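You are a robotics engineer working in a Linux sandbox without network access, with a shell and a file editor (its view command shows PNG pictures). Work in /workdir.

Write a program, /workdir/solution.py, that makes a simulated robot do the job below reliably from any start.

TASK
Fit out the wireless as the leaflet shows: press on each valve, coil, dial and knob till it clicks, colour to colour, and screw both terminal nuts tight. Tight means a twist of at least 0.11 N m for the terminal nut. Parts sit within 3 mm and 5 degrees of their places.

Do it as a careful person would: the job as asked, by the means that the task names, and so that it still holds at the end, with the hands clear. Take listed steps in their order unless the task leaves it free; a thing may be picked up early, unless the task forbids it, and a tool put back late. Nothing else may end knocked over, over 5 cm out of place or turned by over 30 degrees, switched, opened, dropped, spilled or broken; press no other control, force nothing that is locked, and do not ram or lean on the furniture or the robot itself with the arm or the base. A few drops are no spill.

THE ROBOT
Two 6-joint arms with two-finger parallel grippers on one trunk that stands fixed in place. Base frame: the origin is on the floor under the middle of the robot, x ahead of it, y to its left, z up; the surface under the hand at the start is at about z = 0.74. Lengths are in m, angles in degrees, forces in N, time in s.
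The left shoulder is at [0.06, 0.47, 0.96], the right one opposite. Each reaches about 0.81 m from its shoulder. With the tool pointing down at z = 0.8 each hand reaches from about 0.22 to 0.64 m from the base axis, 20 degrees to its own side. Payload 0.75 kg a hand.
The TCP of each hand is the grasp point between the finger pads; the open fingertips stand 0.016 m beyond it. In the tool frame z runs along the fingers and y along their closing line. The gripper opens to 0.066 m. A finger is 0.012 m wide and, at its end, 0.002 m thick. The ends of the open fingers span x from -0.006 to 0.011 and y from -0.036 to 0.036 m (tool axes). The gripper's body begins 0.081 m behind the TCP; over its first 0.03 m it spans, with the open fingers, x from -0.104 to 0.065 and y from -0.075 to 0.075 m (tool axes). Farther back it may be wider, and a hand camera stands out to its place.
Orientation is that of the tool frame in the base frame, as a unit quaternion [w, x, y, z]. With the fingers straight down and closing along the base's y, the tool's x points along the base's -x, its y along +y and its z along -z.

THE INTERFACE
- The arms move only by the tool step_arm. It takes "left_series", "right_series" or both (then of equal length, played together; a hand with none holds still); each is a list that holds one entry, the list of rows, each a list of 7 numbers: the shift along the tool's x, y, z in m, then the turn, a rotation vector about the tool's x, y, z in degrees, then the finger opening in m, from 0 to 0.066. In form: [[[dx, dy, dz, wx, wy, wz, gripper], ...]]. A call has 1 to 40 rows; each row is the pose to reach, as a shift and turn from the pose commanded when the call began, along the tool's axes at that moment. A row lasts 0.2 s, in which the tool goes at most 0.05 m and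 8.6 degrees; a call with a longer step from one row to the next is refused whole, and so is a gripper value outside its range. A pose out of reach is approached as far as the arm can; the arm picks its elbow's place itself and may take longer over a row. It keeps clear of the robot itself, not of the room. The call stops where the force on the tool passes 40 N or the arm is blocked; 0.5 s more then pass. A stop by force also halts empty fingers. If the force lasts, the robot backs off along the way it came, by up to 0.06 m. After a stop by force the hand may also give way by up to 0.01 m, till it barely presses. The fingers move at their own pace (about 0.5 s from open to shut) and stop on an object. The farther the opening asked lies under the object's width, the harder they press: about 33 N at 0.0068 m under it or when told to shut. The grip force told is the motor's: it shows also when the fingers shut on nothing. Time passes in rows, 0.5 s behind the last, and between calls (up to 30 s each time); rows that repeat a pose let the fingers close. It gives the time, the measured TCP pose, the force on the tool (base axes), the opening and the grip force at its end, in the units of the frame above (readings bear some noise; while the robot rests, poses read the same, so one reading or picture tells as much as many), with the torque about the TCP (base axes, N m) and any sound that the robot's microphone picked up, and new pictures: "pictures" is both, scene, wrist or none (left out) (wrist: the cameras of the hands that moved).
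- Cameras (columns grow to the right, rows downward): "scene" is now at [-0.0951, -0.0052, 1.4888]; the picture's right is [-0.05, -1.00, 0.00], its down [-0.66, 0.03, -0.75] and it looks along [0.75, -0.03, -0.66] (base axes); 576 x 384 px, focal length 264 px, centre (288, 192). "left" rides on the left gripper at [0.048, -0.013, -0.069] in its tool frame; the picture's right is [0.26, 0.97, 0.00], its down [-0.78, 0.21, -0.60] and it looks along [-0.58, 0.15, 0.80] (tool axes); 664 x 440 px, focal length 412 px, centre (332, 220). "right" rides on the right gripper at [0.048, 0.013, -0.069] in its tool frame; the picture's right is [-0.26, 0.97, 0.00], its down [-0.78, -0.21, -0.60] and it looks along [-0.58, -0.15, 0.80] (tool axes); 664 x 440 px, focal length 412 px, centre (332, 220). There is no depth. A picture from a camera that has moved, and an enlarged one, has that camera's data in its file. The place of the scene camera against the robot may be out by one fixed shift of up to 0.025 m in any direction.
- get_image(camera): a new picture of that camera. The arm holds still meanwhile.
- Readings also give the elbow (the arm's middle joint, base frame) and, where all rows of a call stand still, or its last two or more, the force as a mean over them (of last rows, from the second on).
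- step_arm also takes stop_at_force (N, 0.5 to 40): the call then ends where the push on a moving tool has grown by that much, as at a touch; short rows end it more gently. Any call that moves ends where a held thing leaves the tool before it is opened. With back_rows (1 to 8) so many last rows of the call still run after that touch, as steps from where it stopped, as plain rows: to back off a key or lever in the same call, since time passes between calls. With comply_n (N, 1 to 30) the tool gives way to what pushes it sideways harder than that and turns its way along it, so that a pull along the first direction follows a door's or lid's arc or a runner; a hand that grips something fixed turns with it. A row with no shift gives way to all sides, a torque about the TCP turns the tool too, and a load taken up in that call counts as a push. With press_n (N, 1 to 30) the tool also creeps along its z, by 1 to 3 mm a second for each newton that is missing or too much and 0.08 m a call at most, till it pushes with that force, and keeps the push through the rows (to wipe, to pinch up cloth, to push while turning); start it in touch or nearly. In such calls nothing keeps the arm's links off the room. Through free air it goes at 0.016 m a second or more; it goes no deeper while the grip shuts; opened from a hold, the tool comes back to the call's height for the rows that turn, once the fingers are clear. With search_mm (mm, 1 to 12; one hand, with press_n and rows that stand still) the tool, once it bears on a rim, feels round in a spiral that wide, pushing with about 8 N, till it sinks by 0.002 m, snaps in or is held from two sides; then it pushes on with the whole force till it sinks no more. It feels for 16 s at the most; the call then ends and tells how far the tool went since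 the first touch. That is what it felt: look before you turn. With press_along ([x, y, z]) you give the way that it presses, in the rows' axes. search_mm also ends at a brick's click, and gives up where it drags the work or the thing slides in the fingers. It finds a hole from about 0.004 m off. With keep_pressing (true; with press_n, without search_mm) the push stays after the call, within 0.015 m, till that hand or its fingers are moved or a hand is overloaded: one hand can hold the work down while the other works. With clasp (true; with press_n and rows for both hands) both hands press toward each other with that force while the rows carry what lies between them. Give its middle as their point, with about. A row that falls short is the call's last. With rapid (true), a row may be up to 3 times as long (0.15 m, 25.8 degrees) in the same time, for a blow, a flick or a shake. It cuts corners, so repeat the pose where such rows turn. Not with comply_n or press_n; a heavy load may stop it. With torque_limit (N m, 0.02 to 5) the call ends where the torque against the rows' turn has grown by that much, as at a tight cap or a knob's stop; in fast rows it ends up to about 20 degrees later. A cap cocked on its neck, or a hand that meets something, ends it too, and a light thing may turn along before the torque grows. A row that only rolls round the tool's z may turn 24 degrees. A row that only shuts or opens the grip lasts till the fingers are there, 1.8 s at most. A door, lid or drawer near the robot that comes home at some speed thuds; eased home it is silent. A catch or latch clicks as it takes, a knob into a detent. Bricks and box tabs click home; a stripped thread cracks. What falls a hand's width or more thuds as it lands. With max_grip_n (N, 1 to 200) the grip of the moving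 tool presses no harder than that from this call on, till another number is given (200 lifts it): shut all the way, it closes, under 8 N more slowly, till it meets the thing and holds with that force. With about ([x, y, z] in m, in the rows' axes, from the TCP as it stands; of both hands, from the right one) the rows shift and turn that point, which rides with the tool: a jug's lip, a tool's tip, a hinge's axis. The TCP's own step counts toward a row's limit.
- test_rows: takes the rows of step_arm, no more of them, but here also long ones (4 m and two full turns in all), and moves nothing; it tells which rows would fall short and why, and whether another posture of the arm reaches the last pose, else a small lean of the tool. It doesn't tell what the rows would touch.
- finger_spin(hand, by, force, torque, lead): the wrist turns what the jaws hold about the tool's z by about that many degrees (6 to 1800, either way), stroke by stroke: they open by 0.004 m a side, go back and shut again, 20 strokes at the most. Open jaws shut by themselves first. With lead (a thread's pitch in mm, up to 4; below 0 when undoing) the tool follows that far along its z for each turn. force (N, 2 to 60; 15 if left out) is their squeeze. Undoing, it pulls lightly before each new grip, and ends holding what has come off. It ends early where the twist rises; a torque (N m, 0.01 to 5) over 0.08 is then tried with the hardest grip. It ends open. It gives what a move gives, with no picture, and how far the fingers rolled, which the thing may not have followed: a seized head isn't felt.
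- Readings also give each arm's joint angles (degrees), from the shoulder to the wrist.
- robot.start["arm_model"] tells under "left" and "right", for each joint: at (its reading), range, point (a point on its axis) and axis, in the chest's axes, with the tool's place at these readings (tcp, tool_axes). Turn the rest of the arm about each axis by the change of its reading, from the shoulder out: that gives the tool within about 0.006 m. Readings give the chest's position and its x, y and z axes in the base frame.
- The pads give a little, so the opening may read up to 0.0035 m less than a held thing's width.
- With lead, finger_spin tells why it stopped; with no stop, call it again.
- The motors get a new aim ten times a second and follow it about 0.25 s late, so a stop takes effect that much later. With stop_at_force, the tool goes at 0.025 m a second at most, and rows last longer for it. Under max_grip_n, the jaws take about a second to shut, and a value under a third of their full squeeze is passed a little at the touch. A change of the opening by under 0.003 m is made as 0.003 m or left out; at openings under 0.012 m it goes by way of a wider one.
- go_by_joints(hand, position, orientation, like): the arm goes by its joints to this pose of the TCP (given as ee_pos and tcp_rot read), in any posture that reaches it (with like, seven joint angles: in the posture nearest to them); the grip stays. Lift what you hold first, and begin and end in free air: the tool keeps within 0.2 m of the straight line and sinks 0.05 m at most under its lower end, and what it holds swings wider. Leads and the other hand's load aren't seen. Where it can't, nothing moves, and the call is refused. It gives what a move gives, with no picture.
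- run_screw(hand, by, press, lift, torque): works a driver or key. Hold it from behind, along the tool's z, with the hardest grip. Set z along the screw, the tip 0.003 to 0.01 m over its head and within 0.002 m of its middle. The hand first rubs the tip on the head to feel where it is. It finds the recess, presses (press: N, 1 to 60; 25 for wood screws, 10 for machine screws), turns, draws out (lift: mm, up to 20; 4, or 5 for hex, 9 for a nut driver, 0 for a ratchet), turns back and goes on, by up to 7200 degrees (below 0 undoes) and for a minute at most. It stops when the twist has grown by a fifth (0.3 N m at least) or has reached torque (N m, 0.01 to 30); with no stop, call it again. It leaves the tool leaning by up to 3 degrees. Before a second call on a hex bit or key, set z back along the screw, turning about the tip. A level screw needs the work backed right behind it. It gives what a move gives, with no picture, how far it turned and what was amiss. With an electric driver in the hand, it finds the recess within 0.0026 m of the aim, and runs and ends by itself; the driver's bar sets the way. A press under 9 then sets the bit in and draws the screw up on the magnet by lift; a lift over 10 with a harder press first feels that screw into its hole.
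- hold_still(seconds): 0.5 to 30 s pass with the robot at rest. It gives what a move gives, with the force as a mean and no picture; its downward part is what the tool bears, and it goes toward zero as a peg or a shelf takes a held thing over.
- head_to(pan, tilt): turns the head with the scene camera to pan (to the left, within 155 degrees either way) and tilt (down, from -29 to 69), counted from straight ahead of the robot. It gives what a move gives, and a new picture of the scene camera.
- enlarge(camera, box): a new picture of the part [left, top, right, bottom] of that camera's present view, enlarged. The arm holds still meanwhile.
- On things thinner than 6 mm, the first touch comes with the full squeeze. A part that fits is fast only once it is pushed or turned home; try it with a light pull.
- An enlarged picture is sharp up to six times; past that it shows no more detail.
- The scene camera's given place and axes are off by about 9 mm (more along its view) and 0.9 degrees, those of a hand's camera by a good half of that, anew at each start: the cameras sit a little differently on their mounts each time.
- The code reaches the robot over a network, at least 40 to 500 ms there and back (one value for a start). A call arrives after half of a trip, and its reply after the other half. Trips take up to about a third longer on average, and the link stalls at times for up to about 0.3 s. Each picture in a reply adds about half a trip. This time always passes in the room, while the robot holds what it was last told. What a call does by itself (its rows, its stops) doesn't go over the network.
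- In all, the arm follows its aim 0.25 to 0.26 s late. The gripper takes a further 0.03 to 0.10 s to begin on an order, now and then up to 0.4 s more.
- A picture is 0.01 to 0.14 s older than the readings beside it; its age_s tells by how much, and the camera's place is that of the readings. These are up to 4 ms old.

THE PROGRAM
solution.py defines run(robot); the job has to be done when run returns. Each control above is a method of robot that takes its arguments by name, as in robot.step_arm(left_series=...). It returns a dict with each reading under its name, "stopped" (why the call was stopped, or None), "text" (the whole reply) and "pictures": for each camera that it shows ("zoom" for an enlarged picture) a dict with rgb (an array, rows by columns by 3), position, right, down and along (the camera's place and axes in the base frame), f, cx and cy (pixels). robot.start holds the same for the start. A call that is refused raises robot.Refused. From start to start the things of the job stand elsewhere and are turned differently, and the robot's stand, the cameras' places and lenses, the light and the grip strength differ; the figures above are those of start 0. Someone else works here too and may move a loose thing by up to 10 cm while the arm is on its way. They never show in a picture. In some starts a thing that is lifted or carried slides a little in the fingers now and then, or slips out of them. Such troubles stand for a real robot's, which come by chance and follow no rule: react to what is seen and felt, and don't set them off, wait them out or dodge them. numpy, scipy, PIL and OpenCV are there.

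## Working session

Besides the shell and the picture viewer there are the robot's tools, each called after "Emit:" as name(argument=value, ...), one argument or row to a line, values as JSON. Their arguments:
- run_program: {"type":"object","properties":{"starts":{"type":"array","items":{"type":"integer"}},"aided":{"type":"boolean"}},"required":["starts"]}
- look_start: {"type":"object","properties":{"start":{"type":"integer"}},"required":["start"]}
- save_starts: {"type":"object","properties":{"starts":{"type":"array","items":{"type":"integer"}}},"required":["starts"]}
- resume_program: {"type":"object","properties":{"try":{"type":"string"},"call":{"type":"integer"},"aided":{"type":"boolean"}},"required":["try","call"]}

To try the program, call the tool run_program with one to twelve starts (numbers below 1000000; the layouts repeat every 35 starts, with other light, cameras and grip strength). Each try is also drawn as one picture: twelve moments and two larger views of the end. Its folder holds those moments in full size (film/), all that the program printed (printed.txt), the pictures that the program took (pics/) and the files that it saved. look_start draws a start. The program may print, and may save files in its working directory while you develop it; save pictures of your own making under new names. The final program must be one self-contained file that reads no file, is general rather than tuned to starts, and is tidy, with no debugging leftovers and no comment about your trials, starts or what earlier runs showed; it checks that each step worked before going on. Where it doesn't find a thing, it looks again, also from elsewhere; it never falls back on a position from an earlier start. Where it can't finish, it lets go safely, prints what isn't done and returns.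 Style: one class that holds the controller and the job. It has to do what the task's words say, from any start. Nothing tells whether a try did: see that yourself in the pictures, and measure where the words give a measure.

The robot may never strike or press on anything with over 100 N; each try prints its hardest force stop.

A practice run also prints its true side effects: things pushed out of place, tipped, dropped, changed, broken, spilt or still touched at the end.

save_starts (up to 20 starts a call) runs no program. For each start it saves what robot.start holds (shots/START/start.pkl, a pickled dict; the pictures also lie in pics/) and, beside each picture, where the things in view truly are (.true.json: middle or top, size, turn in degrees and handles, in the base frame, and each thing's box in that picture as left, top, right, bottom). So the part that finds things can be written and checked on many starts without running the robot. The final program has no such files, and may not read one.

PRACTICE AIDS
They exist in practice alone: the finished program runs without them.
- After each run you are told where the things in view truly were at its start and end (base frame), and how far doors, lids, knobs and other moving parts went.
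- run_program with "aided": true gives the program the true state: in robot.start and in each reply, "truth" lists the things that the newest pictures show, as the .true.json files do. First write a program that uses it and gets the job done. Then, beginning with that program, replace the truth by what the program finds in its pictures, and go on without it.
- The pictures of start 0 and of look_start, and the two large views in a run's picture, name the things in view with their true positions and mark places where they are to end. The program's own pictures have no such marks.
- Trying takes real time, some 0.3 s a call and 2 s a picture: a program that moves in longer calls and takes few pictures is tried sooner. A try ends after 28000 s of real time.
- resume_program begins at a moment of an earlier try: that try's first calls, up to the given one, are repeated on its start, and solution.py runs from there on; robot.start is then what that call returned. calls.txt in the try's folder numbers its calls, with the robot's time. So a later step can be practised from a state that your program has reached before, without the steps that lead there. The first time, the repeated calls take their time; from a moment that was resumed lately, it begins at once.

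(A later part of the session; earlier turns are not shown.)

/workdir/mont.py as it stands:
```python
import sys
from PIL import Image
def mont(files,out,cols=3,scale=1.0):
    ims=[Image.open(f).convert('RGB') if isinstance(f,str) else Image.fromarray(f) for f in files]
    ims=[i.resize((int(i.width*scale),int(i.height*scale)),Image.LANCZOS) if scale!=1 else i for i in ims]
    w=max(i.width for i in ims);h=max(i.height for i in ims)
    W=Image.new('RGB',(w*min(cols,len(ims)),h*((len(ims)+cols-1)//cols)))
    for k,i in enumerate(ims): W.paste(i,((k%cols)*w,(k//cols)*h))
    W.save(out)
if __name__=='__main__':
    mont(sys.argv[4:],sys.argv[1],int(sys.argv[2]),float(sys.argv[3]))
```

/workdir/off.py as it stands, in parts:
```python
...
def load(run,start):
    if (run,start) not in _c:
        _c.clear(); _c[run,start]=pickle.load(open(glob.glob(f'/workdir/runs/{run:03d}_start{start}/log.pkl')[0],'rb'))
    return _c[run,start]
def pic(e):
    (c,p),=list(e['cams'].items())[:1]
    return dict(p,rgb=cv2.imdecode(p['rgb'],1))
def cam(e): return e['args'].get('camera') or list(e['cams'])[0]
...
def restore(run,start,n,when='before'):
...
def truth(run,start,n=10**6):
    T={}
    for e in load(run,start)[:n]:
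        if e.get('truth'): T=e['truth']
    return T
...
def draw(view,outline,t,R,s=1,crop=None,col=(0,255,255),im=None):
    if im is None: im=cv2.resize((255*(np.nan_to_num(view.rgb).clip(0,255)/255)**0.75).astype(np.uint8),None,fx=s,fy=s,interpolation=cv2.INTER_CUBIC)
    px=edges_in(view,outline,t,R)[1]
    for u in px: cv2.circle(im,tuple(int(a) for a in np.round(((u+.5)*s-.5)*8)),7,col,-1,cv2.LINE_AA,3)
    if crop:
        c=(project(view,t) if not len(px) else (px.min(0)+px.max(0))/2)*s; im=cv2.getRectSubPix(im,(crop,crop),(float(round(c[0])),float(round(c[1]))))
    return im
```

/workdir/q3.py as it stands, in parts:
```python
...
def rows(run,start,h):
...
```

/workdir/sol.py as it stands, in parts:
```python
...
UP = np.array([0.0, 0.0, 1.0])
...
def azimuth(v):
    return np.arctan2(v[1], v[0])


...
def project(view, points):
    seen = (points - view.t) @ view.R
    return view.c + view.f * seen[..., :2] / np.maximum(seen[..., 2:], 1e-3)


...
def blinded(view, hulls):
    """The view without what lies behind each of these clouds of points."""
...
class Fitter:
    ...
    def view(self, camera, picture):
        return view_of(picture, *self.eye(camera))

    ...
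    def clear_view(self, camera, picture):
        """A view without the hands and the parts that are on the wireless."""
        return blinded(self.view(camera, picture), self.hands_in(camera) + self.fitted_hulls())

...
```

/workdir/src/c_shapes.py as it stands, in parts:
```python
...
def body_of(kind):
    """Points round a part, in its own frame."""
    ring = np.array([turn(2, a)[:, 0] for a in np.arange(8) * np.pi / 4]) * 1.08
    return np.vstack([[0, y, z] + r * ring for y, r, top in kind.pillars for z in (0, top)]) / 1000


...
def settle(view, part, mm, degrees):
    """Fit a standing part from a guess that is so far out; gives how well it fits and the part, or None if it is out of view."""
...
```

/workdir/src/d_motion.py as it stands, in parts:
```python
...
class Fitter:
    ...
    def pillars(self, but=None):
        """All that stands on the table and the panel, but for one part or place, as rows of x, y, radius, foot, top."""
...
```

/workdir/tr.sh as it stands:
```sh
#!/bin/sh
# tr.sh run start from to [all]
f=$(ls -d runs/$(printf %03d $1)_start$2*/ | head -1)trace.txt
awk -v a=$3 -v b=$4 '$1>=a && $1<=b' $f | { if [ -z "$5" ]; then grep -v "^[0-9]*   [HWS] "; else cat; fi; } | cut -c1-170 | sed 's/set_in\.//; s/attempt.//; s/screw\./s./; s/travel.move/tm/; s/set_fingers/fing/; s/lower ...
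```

```bash
cd /workdir && python - <<'E'
from off import *
L=load(29,5)
for n in (262,317): 
    e=L[n-1]; print({k:v for k,v in e.items() if k not in('before','cams','truth','text','args','by') and not k.startswith(('right','chest'))}); print(e['text'][:200])
for s in (3,4,5,6,7,8):
    L=load(29,s); out=[]
    for i,e in enumerate(L):
        if e.get('heard'):
            h='left' if 'left_series' in e['args'] else 'right'
            out.append('%s:%s%.0f'%(e['before']['held'][0][:3] if e['before']['held'] else '-', 'S' if 'search_mm' in e['args'] else '',e[h+'_ft_force'][2]))
    print(s,' '.join(out))
E
./tr.sh 29 5 426 436; ./tr.sh 29 6 478 500 all; ./tr.sh 29 6 540 560 all
```

```text
{'stopped': None, 't': 518.2, 'left_ee_pos': [0.5258, 0.0347, 0.8172], 'left_tcp_rot': [0.265, 0.245, 0.928, -0.09], 'left_ft_force': [22.3, -20.9, 4.5], 'left_mean force': [1.58, -0.65, 10.15], 'left_wrist_torque': [0.14, 0.12, 0.08], 'left_gripper_width': 0.025, 'left_finger_force': 33.0, 'left_joint angles': [45.0, 47.9, 0.0, 68.1, -11.5, 32.6, 23.4], 'left_elbow': [0.246, 0.284, 1.1171], "left joints allow a turn about the tool's z of": [200.0, -150.0], 'the left tool went since the first touch': [-0.0012, 0.0012, -0.0003], 'head pan, tilt': [-0.1, 48.0], 'n': 262, 'name': 'step_arm'}
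t: 518.2
left_ee_pos: [0.5258, 0.0347, 0.8172]
left_tcp_rot: [0.265, 0.245, 0.928, -0.09]
left_ft_force: [22.3, -20.9, 4.5]
left_mean force: [1.58, -0.65, 10.15]
left_wrist_torque: [0.14, 0.12, 0.08]

{'stopped': None, 't': 614.4, 'left_ee_pos': [0.5204, 0.0393, 0.8108], 'left_tcp_rot': [0.281, 0.257, 0.92, -0.096], 'left_ft_force': [13.8, -15.6, 10.0], 'left_mean force': [1.53, -1.99, 10.23], 'left_wrist_torque': [0.36, 0.16, 0.14], 'left_gripper_width': 0.0231, 'left_finger_force': 32.8, 'left_joint angles': [45.0, 46.4, 0.0, 73.3, -13.4, 26.8, 23.9], 'left_elbow': [0.2428, 0.2868, 1.1239], "left joints allow a turn about the tool's z of": [200.0, -150.0], 'the left tool went since the first touch': [-0.002, 0.0019, -0.0001], 'head pan, tilt': [-0.1, 48.0], 'stops so far': '2, the hardest at 40 N', 'n': 317, 'name': 'step_arm'}
t: 614.4
left_ee_pos: [0.5204, 0.0393, 0.8108]
left_tcp_rot: [0.281, 0.257, 0.92, -0.096]
left_ft_force: [13.8, -15.6, 10.0]
left_mean force: [1.53, -1.99, 10.23]
left_wrist_torque: [0.36, 0.16, 0.14]
3 kno:21 kno:18 kno:S1 kno:25 dia:S-1 dia:21 pur:22 ora:24 red:19 yel:19 gre:25 blu:17
4 kno:16 kno:18 kno:18 kno:15 dia:S4 dia:18 pur:24 ora:18 red:20 yel:26 gre:21 blu:15
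5 kno:19 kno:18 kno:S4 kno:21 dia:9 dia:25 pur:32 ora:12 red:19 yel:23 gre:27 blu:19
6 kno:18 kno:26 kno:22 kno:21 dia:16 dia:21 pur:18 ora:19 red:24 yel:26 gre:23 blu:26
7 kno:19 kno:S-0 kno:22 kno:S2 dia:27 dia:17 pur:20 ora:22 red:23 yel:16 gre:18 blu:21
8 kno:19 kno:S-1 kno:20 kno:17 dia:21 dia:18 pur:19 ora:22 red:23 yel:26 gre:26 blu:24
426 l set_in 3 F [-6.5 7. 0.8] Tz -0.02 w 0.025 off [0.8 -0.8 2.4] tilt 0.2 
426 STOP [', 'fit', 'set_in'] stopped in row 3 (left hand): it sank and bears again, or is held from two sides; the commanded pose is now the measured one
428 LOOK [-0.5 0.3 3. ] tilt 6.0 true [1.1 -1.4 0. ] tilt 7
428 SETIN knob feel True
429 l press.push 4 F [9.4 -8.3 7.1] Tz 0.06 w 0.025 off [-0.4 0.3 2.8] tilt 5.8 
430 l press.push 4 F [7.4 -6.5 10.7] Tz 0.05 w 0.025 off [-0.4 0.4 2.8] tilt 5.8 
431 l press.push 4 F [-2. 2.7 14.6] Tz -0.02 w 0.025 off [-0.4 0.5 2.6] tilt 5.8 
432 l press.push 4 F [10.4 -9. 18.7] Tz 0.02 w 0.0247 off [-0.5 1.4 1.3] tilt 5.9 
433 l press.push 4 F [-2.2 2.7 19.2] Tz -0.06 w 0.0247 off [-1. 1.7 0.5] tilt 6.1 snap
434 l let_go.ease 3 F [-3.7 3.6 -3.5] Tz -0.05 w 0.0247 off [-1.4 1.2 0.3] tilt 6.1 
435 l let_go.fing 3 F [7.5 -6.5 -3.2] Tz 0.04 w 0.0338 off [0.5 0.4 1.7] tilt 5.5 
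435 FITTED knob
436 r park_both.park.tm 13 F [3. 0. -6.1] Tz -0.02 w 0.066 
478 l press.push 4 F [5.7 -3.1 18.5] Tz 0.17 w 0.0188 off [0.4 1. -0.2] tilt 0.9 snap
479 l let_go.ease 3 F [2. 1.2 -1.1] Tz -0.18 w 0.0188 off [0.4 0.7 -0.4] tilt 0.9 
480 l let_go.fing 3 F [5.7 -6.3 -2.7] Tz -0.18 w 0.0278 off [0.5 1.1 -0.1] tilt 1.0 
480 FITTED purple coil
481 r park_both.park.tm 15 F [8.6 2.8 1. ] Tz 0.05 w 0.0658 
482 l park_both.park.tm 19 F [9.3 -3.2 1.5] Tz -0.04 w 0.0278 
482 PLAN 9 orange coil left lean 45 cost 6 [714.5 245.8 740. ] [592.6 134.6 796. ]
483 l take.inspect.tm 12 F [-16.5 10.7 -1.5] Tz -0.03 w 0.0278 
485 l take.inspect.tm 20 F [-18.3 17.1 22. ] Tz -0.62 w 0.0264 
485 SHORT
486 l take.inspect.tm 8 F [15.2 -17.9 -1.3] Tz 0.24 w 0.0278 
486 STOP ['travel', 'move', 'send'] stopped in row 5 (left hand): the force on the tool passed its limit at 40 N (the readings are from after the stop); the commanded pos
486 SHORT
486 MISHAP RuntimeError the left hand does not get where it is to go
486 PREPARE again
487 l prepare.withdraw.move 8 F [1.8 -1.5 -6.5] Tz -0.2 w 0.0278 
488 l prepare.withdraw.park.tm 16 F [8.4 -2.2 1.4] Tz -0.03 w 0.0278 
489 W scene 0.82/478 [-0.3 0. 0.5] [-0. 0.1 -0.1]
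491 missing []
491 PLAN 9 orange coil left lean 45 cost 7 [716.1 248. 738.3] [592.9 134.6 796. ]
492 l take.inspect.tm 12 F [-16.5 9.6 -0.4] Tz -0.05 w 0.0278 
494 l take.tm 7 F [3.3 -1.3 2.9] Tz 0.15 w 0.0348 
495 l take.move 7 F [-4.8 1.6 4.7] Tz 0.2 w 0.0348 
496 S orange coil 0.34 [-0.2 0. 2.7]
496 MISHAP RuntimeError the orange coil is no longer where it was
496 PREPARE again
497 l prepare.withdraw.move 12 F [4.2 -1.9 -5.8] Tz -0.11 w 0.0348 
498 l prepare.withdraw.park.tm 14 F [8.7 -2.4 0.9] Tz 0.0 w 0.0348 
499 W scene 0.82/478 [-0.1 0. 0.2] [-0. 0. -0.]
540 r take.inspect.tm 6 F [-8.2 -2. 2.1] Tz -0.08 w 0.0658 
542 r take.tm 13 F [-6.7 -0.8 6.2] Tz -0.08 w 0.0519 
543 r take.move 7 F [-6.2 -0.7 6.3] Tz 0.02 w 0.0519 
544 S red valve NONE
545 r take.nudge 5 F [-4.5 -1.8 7.4] Tz 0.08 w 0.0519 
546 S red valve 0.61 [-0.2 0.9 2.8]
547 r take.nudge 2 F [-5.5 -0.9 6.2] Tz 0.12 w 0.0519 
548 r take.fing 3 F [-4.8 -1.5 3.3] Tz 0.08 w 0.0368 
549 r take.move 4 F [7.3 1.6 -11.1] Tz 0.08 w 0.0368 
550 H right 0.65/66 [-0.1 -0.5 0.3] [-0.5 -0.4 0. ]
551 r tm 19 F [-1.8 0.1 0.3] Tz -0.01 w 0.0 
551 STOP ['travel', 'move', 'send'] stopped in row 4 (right hand): the held thing left the tool; the commanded pose is now the measured one
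551 MISHAP RuntimeError the right hand does not get where it is to go
551 PREPARE again
552 r prepare.withdraw.move 4 F [0.2 -0.2 -8.7] Tz 0.04 w 0.0 
552 PREPARE again
553 r prepare.withdraw.fing 3 F [4.3 1.8 -6.3] Tz -0.08 w 0.0119 
554 r prepare.withdraw.park.tm 13 F [0.8 -0.9 -6.3] Tz 0.04 w 0.0119 
555 W scene 0.81/459 [-1.3 0. 1.4] [0. 0.3 0.1]
557 missing []
557 PLAN 10 red valve right lean 66 cost 4 [604.6 -409.1 738.3] [624. 26.4 796. ]
558 r take.inspect.tm 6 F [-8.6 -1.7 1.3] Tz 0.04 w 0.0119 
560 r take.tm 11 F [-7.4 -0.9 4.8] Tz -0.08 w 0.0519 
```

```bash
cd /workdir && cat mont.py && python - <<'E'
from off import *
for s in (3,4,5,6,7,8):
    T=truth(29,s); print(s,[(t['name'][:9],t.get('tilt')) for t in T if t.get('tilt')])
L=load(29,6)
for n in range(482,488):
    e=L[n-1]; print(n,e['name'],e['left_joint angles'],e['left_ee_pos'],[k+str(v) for k,v in e.items() if 'reach' in k])
print(L[550]['right_ee_pos'],L[548]['right_ee_pos'])
ims=[]
for n in (484,493,496):
    f=restore(29,6,n); v=f.view('left',pic(L[n-1])); 
    part=[p for p in restore(29,6,484).loose if p.kind.name=='orange coil'][0]
    r=settle(v,part,8,15); print(n,r and (r[0],r[1].t*1000,np.degrees(azimuth(r[1].R[:,0]))))
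    ims.append(draw(v,part.kind.outline,*(r[1] if r else part)[1:]))
cv2.imwrite('v/a.png',cv2.cvtColor(np.vstack([np.hstack(ims[:2]),np.hstack([ims[2],ims[2]*0])]),cv2.COLOR_RGB2BGR))
print([t for t in truth(29,6,483) if 'orange' in t['name']]); print([t for t in truth(29,6,496) if 'orange' in t['name']])
E
```

```text
import sys
from PIL import Image
def mont(files,out,cols=3,scale=1.0):
    ims=[Image.open(f).convert('RGB') if isinstance(f,str) else Image.fromarray(f) for f in files]
    ims=[i.resize((int(i.width*scale),int(i.height*scale)),Image.LANCZOS) if scale!=1 else i for i in ims]
    w=max(i.width for i in ims);h=max(i.height for i in ims)
    W=Image.new('RGB',(w*min(cols,len(ims)),h*((len(ims)+cols-1)//cols)))
    for k,i in enumerate(ims): W.paste(i,((k%cols)*w,(k//cols)*h))
    W.save(out)
if __name__=='__main__':
    mont(sys.argv[4:],sys.argv[1],int(sys.argv[2]),float(sys.argv[3]))
3 []
4 []
5 []
6 []
7 []
8 []
482 step_arm [11.4, -16.7, 0.0, 119.2, -3.9, 69.7, 12.4] [0.3477, 0.4249, 1.0025] []
483 step_arm [29.2, 47.5, 0.0, 54.8, -11.1, 67.3, 38.8] [0.5936, 0.212, 0.8624] []Traceback (most recent call last):
  File "<stdin>", line 6, in <module>
KeyError: 'left_joint angles'
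```

View /workdir/v/a.png

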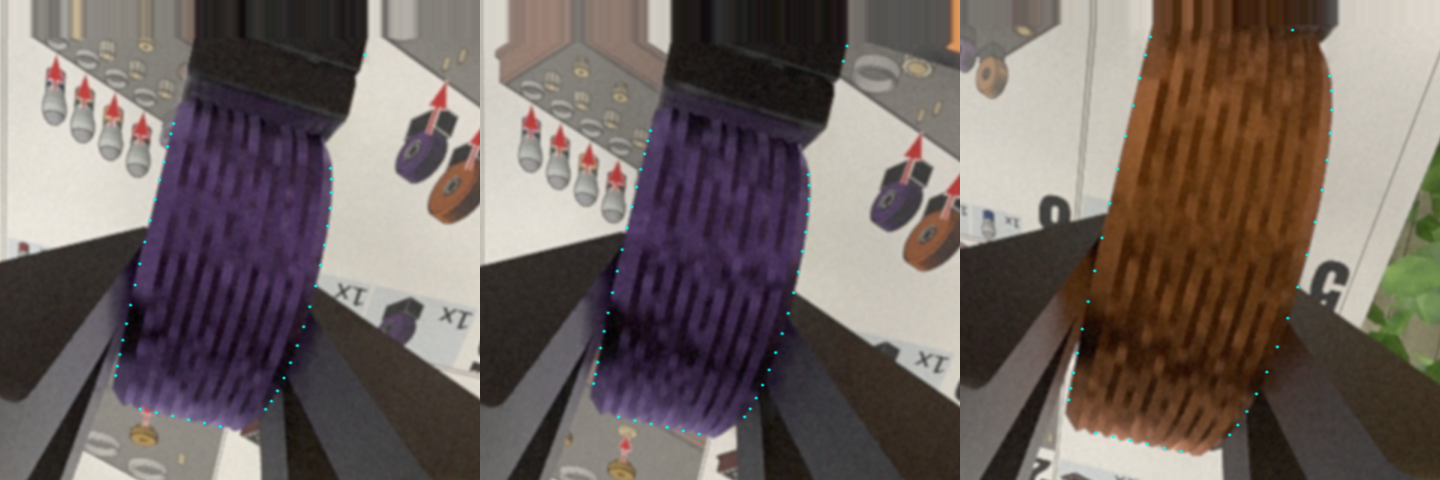

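```bash
cd /workdir && python - <<'E'
from off import *
L=load(29,6)
for n in (483,485,486):
    e=L[n-1]; print(n,e['name'],e['left_joint angles'],e['left_ee_pos'],[k+str(v) for k,v in e.items() if 'reach' in k])
print(L[550]['right_ee_pos'],L[548]['right_ee_pos'])
ims=[]
for n in (484,493,496):
    f=restore(29,6,n); v=f.view('left',pic(L[n-1])); 
    part=[p for p in restore(29,6,484).loose if p.kind.name=='orange coil'][0]
    r=settle(v,part,8,15); print(n,r and (r[0],r[1].t*1000,np.degrees(azimuth(r[1].R[:,0]))))
    ims.append(draw(v,part.kind.outline,*(r[1] if r else part)[1:]))
cv2.imwrite('v/a.png',cv2.cvtColor(np.vstack([np.hstack(ims[:2]),np.hstack([ims[2],ims[2]*0])]),cv2.COLOR_RGB2BGR))
print([t for t in truth(29,6,483) if 'orange' in t['name']]); print([t for t in truth(29,6,496) if 'orange' in t['name']])
E
```

```text
483 step_arm [29.2, 47.5, 0.0, 54.8, -11.1, 67.3, 38.8] [0.5936, 0.212, 0.8624] []
485 step_arm [48.2, 68.0, 0.0, 38.0, -73.7, 73.6, 106.0] [0.616, 0.1246, 0.867] ['left hand out of reach, approached as far as the arm canrow 18 (row 18: joint 2 at its end (1 is at the shoulder); short by 0.006 m and 2.0 degrees)']
486 step_arm [47.9, 65.9, 0.0, 41.8, -73.3, 71.9, 107.0] [0.6148, 0.1269, 0.8661] ['left hand out of reach, approached as far as the arm canrow 4 (row 4: joint 2 at its end (1 is at the shoulder); short by 0.009 m and 3.0 degrees)']
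[0.5819, -0.3607, 0.9058] [0.5823, -0.3836, 0.8214]
484 (np.float64(0.5629294965535309), array([717. , 249.6, 738. ]), np.float64(-83.69895848863344))
493 (np.float64(0.6011670109421703), array([716.9, 249.4, 737.6]), np.float64(-84.10142773061071))
496 (np.float64(0.27311083823410043), array([711.2, 252.4, 740.6]), np.float64(-63.77455253599621))
[{'name': 'orange coil', 'centre': [0.709, 0.248, 0.777], 'size': [0.02, 0.058, 0.074], 'yaw': -86.0, 'tilt': 0, 'foot_top_z': [0.74, 0.814]}]
[{'name': 'orange coil', 'centre': [0.709, 0.248, 0.777], 'size': [0.02, 0.058, 0.074], 'yaw': -86.0, 'tilt': 0, 'foot_top_z': [0.74, 0.814]}]
```

View /workdir/v/a.png

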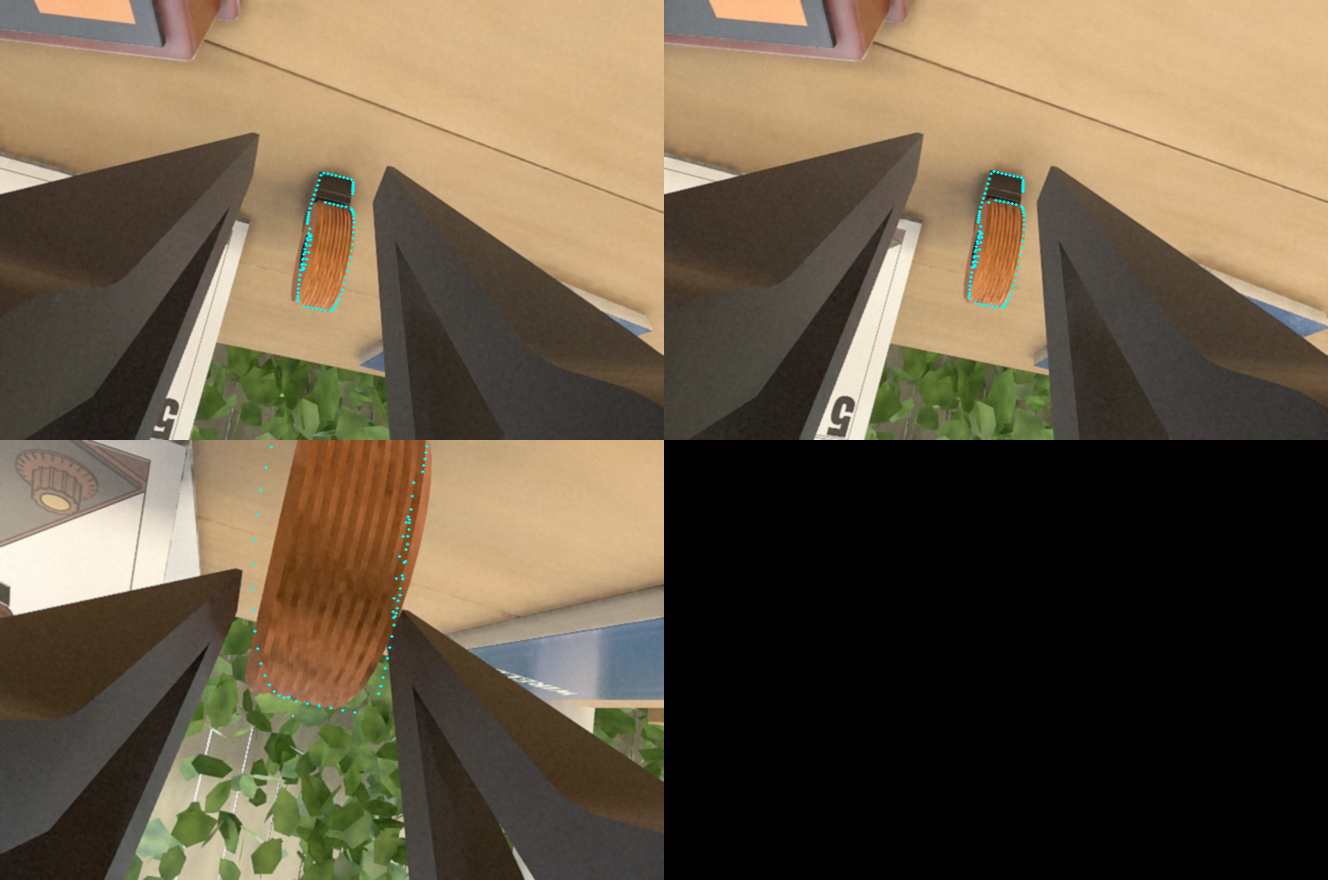

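```bash
cd /workdir && ./tr.sh 29 4 130 146; ./tr.sh 29 7 574 597; ./tr.sh 29 6 697 722; python - <<'E'
from off import *
import pickle
m=pickle.load(open('shots/0/start.pkl','rb'))['arm_model']
print([j['range'] for j in m['left']['joints']] if 'joints' in m['left'] else m['left'])
L=load(29,4)
for n in range(133,140):
    e=L[n-1]
    if e['name']=='step_arm': print(n,e['right_joint angles'],e['right_ee_pos'],[k+str(v) for k,v in e.items() if 'reach' in k])
for s in (3,4,5,6,7,8):
    L=load(29,s); last={}
    for e in L:
        for t in e.get('truth') or []:
            pass
    T0=None
    for e in L:
        T=e.get('truth')
        if not T: continue
        for t in T:
            c=np.array(t['centre'])
            if c[2]<.79 and t['foot_top_z'][0]<.7415 and 'wireless' not in t['name']:
                k=last.setdefault(t['name'],[])
                if not k or min(np.linalg.norm(c-x) for x in k)>.006:
                    if e['n']>30: print(s,e['n'],t['name'],c*1000,'tilt',t['tilt'],'moved %.0f'%(1000*min(np.linalg.norm(c-x) for x in k)) if k else 'new',e['by'][-4:])
                    k.append(c)
E
```

```text
130 r s.fing 3 F [-3.2 -1.7 -0.3] Tz 0.04 w 0.0442 
130 TIGHT
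131 r park_both.park.tm 15 F [9. 2.6 1.1] Tz 0.02 w 0.0442 
131 PLAN 1 terminal nut right lean 51 cost 10 [341.5 231.8 740.2] [520. -172.8 800. ]
132 r take.inspect.tm 20 F [-5.9 -15. 1.8] Tz -0.02 w 0.0442 
133 r take.inspect.tm 3 F [-4.6 -13.1 3. ] Tz 0.02 w 0.0442 
135 r take.tm 10 F [-9.4 -21.7 6.6] Tz 0.04 w 0.0413 
136 r take.move 3 F [3.4 4.4 2.3] Tz -0.01 w 0.0413 
136 SHORT
137 r take.move 2 F [4.3 6.7 1.8] Tz -0.02 w 0.0413 
137 SHORT
138 r take.move 1 F [3.5 4.8 1.8] Tz 0.01 w 0.0413 
138 SHORT
139 r take.move 1 F [1.2 0.4 3.2] Tz -0.01 w 0.0413 
139 SHORT
139 MISHAP RuntimeError the right hand does not get where it is to go
139 PREPARE again
140 r prepare.withdraw.move 14 F [-9.2 -20.7 -1.1] Tz -0.03 w 0.0413 
141 r prepare.withdraw.park.tm 20 F [9.3 3.2 -0.2] Tz 0.0 w 0.0413 
142 r prepare.withdraw.park.tm 2 F [-2.2 -0.1 -6. ] Tz 0.01 w 0.0413 
145 missing []
145 PLAN 1 terminal nut left lean 12 cost 12 [339.7 230.6 740.2] [380. 0. 740.]
146 l take.inspect.tm 9 F [-0.5 -1.6 4.4] Tz -0.08 w 0.0343 
574 LOOK [-2.9 -1.5 -3.1] tilt 10.4 true [3.6 3.6 -1. ] tilt 7
574 SETIN yellow_valve feel True
575 r press.push 4 F [-4.3 -3.3 14.6] Tz 0.08 w 0.0355 off [-3.1 -1.6 -3.2] tilt 10.5 
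576 r press.push 4 F [-7.9 -7.3 21.4] Tz 0.06 w 0.0355 off [-3.1 -1.6 -3.3] tilt 10.5 
577 r press.push 4 F [-10.6 -6.8 26.8] Tz 0.09 w 0.0355 off [-3.2 -2. -3.3] tilt 10.9 
578 r press.push 4 F [-5.1 -1.6 32.1] Tz -0.13 w 0.0355 off [-3.2 -2.2 -3.5] tilt 11.0 
579 r press.push 4 F [-1. 1.2 1.6] Tz -0.08 w 0.0355 off [-3.5 -1.7 -2.9] tilt 11.1 
579 STOP ['press', 'push', 'send'] stopped in row 4 (right hand): the force on the tool passed its limit at 40 N (the readings are from after the stop); the commanded pos
580 r move 18 F [-9.6 -6. 4.3] Tz -0.01 w 0.0355 off [4.5 1.5 35.8] tilt 1.2 
581 r ln 10 F [2.9 2.7 2.9] Tz -0.01 w 0.0355 off [1.7 -1.2 16.5] tilt 1.9 
584 LOOK [2.8 -2.3 20.7] tilt 3.2 true [-0.4 -3.4 20. ] tilt 3
585 r ln 5 F [-1.5 -1.5 4.6] Tz 0.05 w 0.0355 off [-0.5 -0. 12.2] tilt 2.9 
586 r ln 3 F [-13.3 -10.4 5.4] Tz -0.01 w 0.0355 off [-0. -0.3 9.5] tilt 2.7 
587 r ln 3 F [-12.9 -9.1 5.4] Tz 0.03 w 0.0355 off [0.2 -0.3 5.3] tilt 2.5 
590 LOOK [2.5 -0.8 5.5] tilt 4.5 true [-2.4 -0.4 5. ] tilt 3
590 SETIN yellow_valve sight True
591 r press.push 4 F [-7.9 -6.5 6.5] Tz 0.01 w 0.0355 off [2.5 -1.6 1.4] tilt 4.2 
592 r press.push 4 F [-2.4 -2.3 9.9] Tz -0.04 w 0.0355 off [2.4 -1.4 0.6] tilt 4.2 
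593 r press.push 4 F [-3.1 -2.1 14.6] Tz -0.03 w 0.0355 off [2.5 -1.4 0.2] tilt 4.0 
594 r press.push 4 F [8.8 7.6 16.1] Tz -0.15 w 0.0355 off [2.7 -1.9 -0.7] tilt 3.6 snap
595 r let_go.ease 3 F [10. 7.5 -4. ] Tz -0.15 w 0.0355 off [2.6 -1.6 -0.3] tilt 3.7 
596 r let_go.fing 3 F [4.8 3.2 -2.9] Tz -0.05 w 0.0456 off [2.6 -1.2 0.5] tilt 3.7 
596 FITTED yellow valve
597 l park_both.park.tm 14 F [8.5 -1. 0.1] Tz 0.05 w 0.066 
697 r set_in 3 F [-10.9 -3. 13.3] Tz 0.16 w 0.0368 off [4.4 5.4 0.4] tilt 2.8 
700 LOOK [0.1 -0. 1.3] tilt 3.9 true [2.1 1.5 0. ] tilt 4
700 SETIN blue_valve feel True
701 r press.push 4 F [-9.9 -1.8 16.8] Tz 0.11 w 0.0368 off [0.8 0.7 1.3] tilt 3.8 
702 r press.push 4 F [-6.1 -0.1 19.9] Tz 0.16 w 0.0368 off [0.9 0.9 1.1] tilt 3.9 
703 r press.push 4 F [-8.6 -1.5 25.2] Tz -0.08 w 0.0368 off [1. 0.9 1.2] tilt 3.9 
704 r press.push 4 F [-11.8 -2.9 31.4] Tz 0.1 w 0.0368 off [0.8 0.7 0.9] tilt 4.1 
705 r press.push 4 F [-7.1 -1.7 37.7] Tz 0.34 w 0.0368 off [0.8 0.3 0.8] tilt 4.2 
706 r move 13 F [-3.8 -0.6 4.2] Tz 0.22 w 0.0368 off [-0.8 -0.9 1.6] tilt 0.5 
707 r ln 4 F [0.2 0.8 5.7] Tz 0.27 w 0.0368 off [0.2 -0.4 1.4] tilt 0.7 
710 LOOK [0.1 0.5 1.8] tilt 1.0 true [0.1 -0.5 1. ] tilt 1
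711 r ln 10 F [-5.4 -0.5 -2.8] Tz -0.21 w 0.0368 off [-1.8 -0.5 3.7] tilt 0.7 
712 r ln 5 F [-13. -4.5 5.9] Tz 0.22 w 0.0368 off [0. 0.4 4.5] tilt 0.7 
715 LOOK [1.9 0.4 5.2] tilt 1.7 true [1.1 -0.5 4. ] tilt 1
715 SETIN blue_valve sight True
716 r press.push 4 F [-2.9 -0.5 6.2] Tz 0.21 w 0.0368 off [2.7 1.2 2.1] tilt 1.8 
717 r press.push 4 F [-4.8 0.1 11.2] Tz -0.08 w 0.0368 off [2.6 1.2 2.2] tilt 1.9 
718 r press.push 4 F [-7.8 -2.6 16.6] Tz -0.1 w 0.0368 off [2.8 1.5 2. ] tilt 1.6 
719 r press.push 4 F [-11. -3.3 21.1] Tz -0.16 w 0.0368 off [2.9 1.4 1.9] tilt 1.8 
720 r press.push 4 F [-12.4 -4.7 26. ] Tz -0.19 w 0.0368 off [1.9 1.4 1.2] tilt 2.1 snap
721 r let_go.ease 3 F [-0.9 -1.2 0.5] Tz 0.27 w 0.0368 off [1.8 1.3 0.7] tilt 2.2 
722 r let_go.fing 3 F [-3.2 -1.7 -0.2] Tz 0.06 w 0.0447 off [3.2 -1. 0.5] tilt 2.5 
722 FITTED blue valve
{'at': [60.87, 18.85, 0.0, 64.87, 0.09, 97.2, 60.63], 'range': [[-175.0, 175.0], [-104.0, 70.0], [0.0, 0.0], [2.0, 178.0], [-175.0, 175.0], [-105.0, 126.0], [-175.0, 175.0]], 'point': [[0.06, 0.47, -0.048], [0.06, 0.47, 0.0], [0.06, 0.47, 0.0], [0.1346, 0.3361, 0.2647], [0.2314, 0.1624, 0.2865], [0.2798, 0.0756, 0.2975], [0.2788, 0.077, 0.1928]], 'axis': [[0.0, 0.0, -1.0], [0.8735, 0.4867, 0.0], [0.0, 0.0, 0.0], [0.8735, 0.4867, 0.0], [-0.4838, 0.8683, -0.1094], [0.8736, 0.4866, -0.0016], [0.0092, -0.0133, 0.9999]], 'slides': [False, False, False, False, False, False, False], 'tcp': [0.278, 0.0783, 0.0978], 'tool_axes': [[-1.0, 0.0036, 0.0085], [0.0038, 0.9999, 0.0133], [-0.0084, 0.0133, -0.9999]]}
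133 [69.0, 57.0, 0.0, 55.4, 1.0, 40.3, 0.5] [0.2926, 0.1404, 0.7817] []
135 [67.2, 70.3, 0.0, 36.4, 4.2, 23.7, -3.0] [0.3419, 0.2164, 0.7895] []
136 [67.2, 70.3, 0.0, 36.9, 4.0, 22.4, -3.1] [0.3428, 0.2171, 0.7889] ['right hand out of reach, approached as far as the arm canrow 2 (row 2: joint 2 at its end (1 is at the shoulder); short by 0.007 m and 0.0 degrees)']
137 [67.2, 70.3, 0.0, 37.5, 4.0, 21.9, -3.1] [0.3424, 0.2159, 0.7858] ['right hand out of reach, approached as far as the arm canrow 1 (row 1: joint 2 at its end (1 is at the shoulder); short by 0.007 m and 0.0 degrees)']
138 [67.2, 70.3, 0.0, 37.5, 3.9, 21.8, -3.0] [0.3425, 0.2159, 0.7856] ['right hand out of reach, approached as far as the arm canrow 1 (row 1: joint 2 at its end (1 is at the shoulder); short by 0.011 m and 1.0 degrees)']
139 [67.2, 70.3, 0.0, 37.5, 3.9, 21.8, -3.0] [0.3425, 0.2159, 0.7855] ['right hand out of reach, approached as far as the arm canrow 1 (row 1: joint 2 at its end (1 is at the shoulder); short by 0.011 m and 1.0 degrees)']
3 142 terminal nut [380.   3. 748.] tilt 0 moved 215 ['fit', 'set_down', 'nudge', 'play']
3 513 red valve [379.   0. 784.] tilt 0 moved 411 ['fit', 'set_down', 'nudge', 'play']
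4 161 terminal nut [376.  -1. 748.] tilt 0 moved 236 ['fit', 'set_down', 'nudge', 'play']
5 126 terminal nut [494. 343. 748.] tilt 0 moved 51 ['travel', 'move', 'send', 'play']
5 150 terminal nut [322.   3. 748.] tilt 1 moved 230 ['fit', 'set_down', 'nudge', 'play']
5 413 small cream knob [485. 216. 750.] tilt 0 moved 7 ['fit', 'take', 'set_fingers', 'play']
6 551 red valve [ 597. -407.  784.] tilt 0 moved 7 ['travel', 'move', 'send', 'play']
7 137 terminal nut [386.  -5. 748.] tilt 1 moved 308 ['fit', 'set_down', 'nudge', 'play']
8 352 large brown dial [490. 256. 752.] tilt 0 moved 28 ['travel', 'move', 'send', 'play']
8 353 large brown dial [496. 230. 752.] tilt 0 moved 27 ['fit', 'take', 'inspect', 'picture']
```

```bash
cd /workdir
cat > u2.py <<'E'
from off import *
import sys
run=int(sys.argv[1]); rows=[]
for s in map(int,sys.argv[2:]):
    L=load(run,s)
    for e in L:
        if e['name']=='get_image' and 'inspect' in e['by']:
            n=e['n']; f=restore(run,s,n); h=cam(e); v=f.clear_view(h,pic(e)); T=truth(run,s,n)
            tgt=min(f.loose,key=lambda p:np.linalg.norm(project(v,p.t+p.kind.pillars[0][2]/3000*UP)-v.c))
            for p in f.loose:
                near=[q.t+body_of(q.kind)@q.R.T for q in f.loose if q is not p and np.linalg.norm(q.t-v.t)<np.linalg.norm(p.t-v.t)]
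                r=settle(blinded(v,near),p,8,15)
                if r and np.linalg.norm(p.t-tgt.t)<.16:
                    tt=[np.array(t['centre'][:2]) for t in T if p.kind.name in t['name']]
                    d=min([np.linalg.norm(c-p.t[:2]) for c in tt]+[9]); err=min([r[1].t[:2]-c for c in tt]+[np.ones(2)],key=np.linalg.norm)
                    r0=settle(blinded(v,near),p._replace(t=p.t+[.03,.03,0]),8,15)
                    rows.append((s,n,p.kind.name,p is tgt,r[0],d*1000,np.linalg.norm(err)*1000,r0[0] if r0 else np.nan))
for tg in (True,False):
    R=[r for r in rows if r[3]==tg]; print('target' if tg else 'neighbour',len(R),np.percentile([r[4] for r in R],[0,2,5,10,50])*100,'err',np.percentile([r[6] for r in R],[50,90,100]),'empty',np.nanpercentile([r[7] for r in R],[50,90,98,100])*100)
    for r in R:
        if r[4]<.6: print('  ',r[:3],'%.2f off %.0f'%r[4:6])
E
python u2.py 29 3 4 5 6 7 8; grep -h "  S " runs/029_start*/trace.txt | awk '{k=$3; v=($4=="NONE")?$4:(($5=="NONE")?$5:(($4~/^0\./)?$4:$5)); a[k]=a[k]" "v} END{for(k in a) print k, a[k]}' | sed 's/ 0\./ /g; s/NONE/-/g'
```

```text
target 99 [15.7 19.7 59.  63.3 77.2] err [ 4.7  9.3 52.3] empty [21.6 68.7 79.2 82.9]
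   (6, 446, 'purple coil') 0.59 off 5
   (6, 484, 'orange coil') 0.56 off 6
   (7, 394, 'dial') 0.59 off 8
   (8, 389, 'dial') 0.16 off 52
   (8, 391, 'dial') 0.17 off 52
   (8, 393, 'dial') 0.20 off 52
neighbour 72 [ 3.5 10.  15.3 35.2 78.4] err [ 5.2 16.1 42. ] empty [21.7 78.5 80.6 83.4]
   (3, 270, 'yellow valve') 0.19 off 5
   (5, 541, 'orange coil') 0.55 off 8
   (6, 151, 'knob') 0.20 off 5
   (6, 446, 'orange coil') 0.11 off 6
   (7, 32, 'terminal nut') 0.29 off 3
   (7, 269, 'knob') 0.10 off 1
   (7, 394, 'purple coil') 0.03 off 2
   (7, 549, 'green valve') 0.10 off 3
   (8, 32, 'terminal nut') 0.33 off 3
orange  49 45 56 54 - 70 34 51 53 - 58 - 70
dial  76 75 74 74 75 74 78 75 77 75 74 68 77 72 75 75 78 74 62 65 75 71 73 71
purple  80 83 61 69 47 45 - 80 65 48 - 71
terminal  61 66 72 73 73 75 71 70 74 73 66 64 66 62 09 65 72 73 75 74 75 77 74 67 63 76 76 77 74 75 77 73 68
red  70 72 - - - - - 71 - 61 - 67 - 63 - -
yellow  - - - - 77 75 - - - - - 68
knob  68 56 66 61 73 76 74 75 60 57 74 73 73 74 72 71 75 74 70 72 74 80 75 77 73 75 74 66 81 80 75 76 75 77 74 76 78 76 73 73 74 74 70 67 77 79 72 76 69 72
blue  - 69 - - 72 76 - 74 - 76 - 76
green  - - - - 71 71 - 75 - 69 - -
```

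```bash
cd /workdir && ./tr.sh 29 5 326 342 all | grep -v "l ln\|press"; for s in 3 4 5 6 7 8; do grep "^[0-9]*   [WH] " runs/029_start$s/trace.txt | awk -v s=$s '{k=$2" "$3; n[k]++; if($4=="NONE") f[k]++} END{printf "%s: ",s; for(k in n) printf "%s %d/%d  ",k,f[k],n[k]; print ""}'; done; cat t7.py
```

```text
327 W left NONE
327 H left 0.78/82 [0.9 -0.5 -0.8] [-0. 0.6 0. ]
328 W right NONE
328 H right 0.78/36 [2.6 3. -1.9] [-0.3 -2.6 -0. ]
329 W scene NONE
329 H scene NONE
329 LOOK [-7.2 6.4 1.6] tilt 0.9 true [0.1 -0.4 1. ] tilt 2
332 W left NONE
332 H left 0.78/82 [0.7 -0.4 -0.5] [-0. 0.3 0. ]
333 W right NONE
333 H right 0.82/36 [0. 1.3 -0.3] [0.3 -1.2 -0. ]
334 W scene NONE
334 H scene NONE
334 LOOK [-7.6 6.7 1.6] tilt 1.6 true [0.1 -0.4 1. ] tilt 2
334 SETIN knob sight True
338 l move 11 F [-1.4 2.3 3.6] Tz 0.1 w 0.0231 off [3.1 -0.8 33.2] tilt 0.8 
340 W left NONE
340 H left 0.70/82 [0.5 -0.3 -0.4] [0.1 0.4 0. ]
341 W right NONE
341 H right 0.84/39 [-0.7 -0.8 0.5] [0.8 -1.4 0. ]
342 W scene NONE
342 H scene NONE
342 LOOK [-0.5 1.4 20.6] tilt 0.5 true [7.1 -5.4 20. ] tilt 0
3: W scene 0/21  H left 3/50  W left 5/46  W right 12/50  H scene 8/18  H right 4/52  
4: W scene 0/26  H left 10/54  W left 2/50  W right 16/54  H scene 11/22  H right 5/54  
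5: W scene 9/32  H left 2/69  W left 11/63  W right 15/67  H scene 19/26  H right 7/67  
6: W scene 0/26  H left 3/50  W left 5/48  W right 14/52  H scene 11/20  H right 1/53  
7: W scene 1/25  H left 13/54  W left 8/50  W right 16/54  H scene 18/22  H right 4/54  
8: W scene 1/25  H left 4/53  W left 4/50  W right 12/54  H scene 12/21  H right 3/53  
from off import *
import json,sys
def layout(n):
    r=R0(); r.start=pickle.load(open(f'shots/{n}/start.pkl','rb')); f=Fitter(r); T={}
    for g in glob.glob(f'shots/{n}/pics/*.true.json'):
        j=json.load(open(g)); j=j if isinstance(j,list) else j.get('things') or list(j.values())[0]
        for t in j: T[t['name'],tuple(t.get('centre') or t.get('middle'))]=t
    for (name,c),t in T.items():
        if 'wireless' in name: f.state[WIRELESS]=c[0],c[1],np.radians(t['yaw'])
        elif kind_of(t): f.loose.append(Part(kind_of(t),np.r_[c[:2],TABLE],turn(2,np.radians(t['yaw']))))
    return f
if __name__=='__main__':
  for n in map(int,sys.argv[1:]):
    f=layout(n); out=[]; t0=time.time()
    if f.missing(): out.append('MISSING %s'%[k.name for k in f.missing()])
    for place in PLACES:
        s=''
        for leg in range(3):
            try: g=f.plan(place)
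            except RuntimeError as e: s+='X'; f.loose=[p for p in f.loose if p.kind is not place.kind or place.kind in(KNOB,NUT,DIAL)]; break
            f.loose=[p for p in f.loose if p is not g.part]
            s+='%s%d/%d'%(g.hand[0].upper(),round(np.degrees(g.lean)),g.cost)
            if g.goal.t[2]>TABLE+.01: break
            f.loose.append(g.goal); s+='>'
        f.fitted.append(place); out.append(s)
    print(n,' '.join(out),'%.0fs'%(time.time()-t0),flush=True)
```

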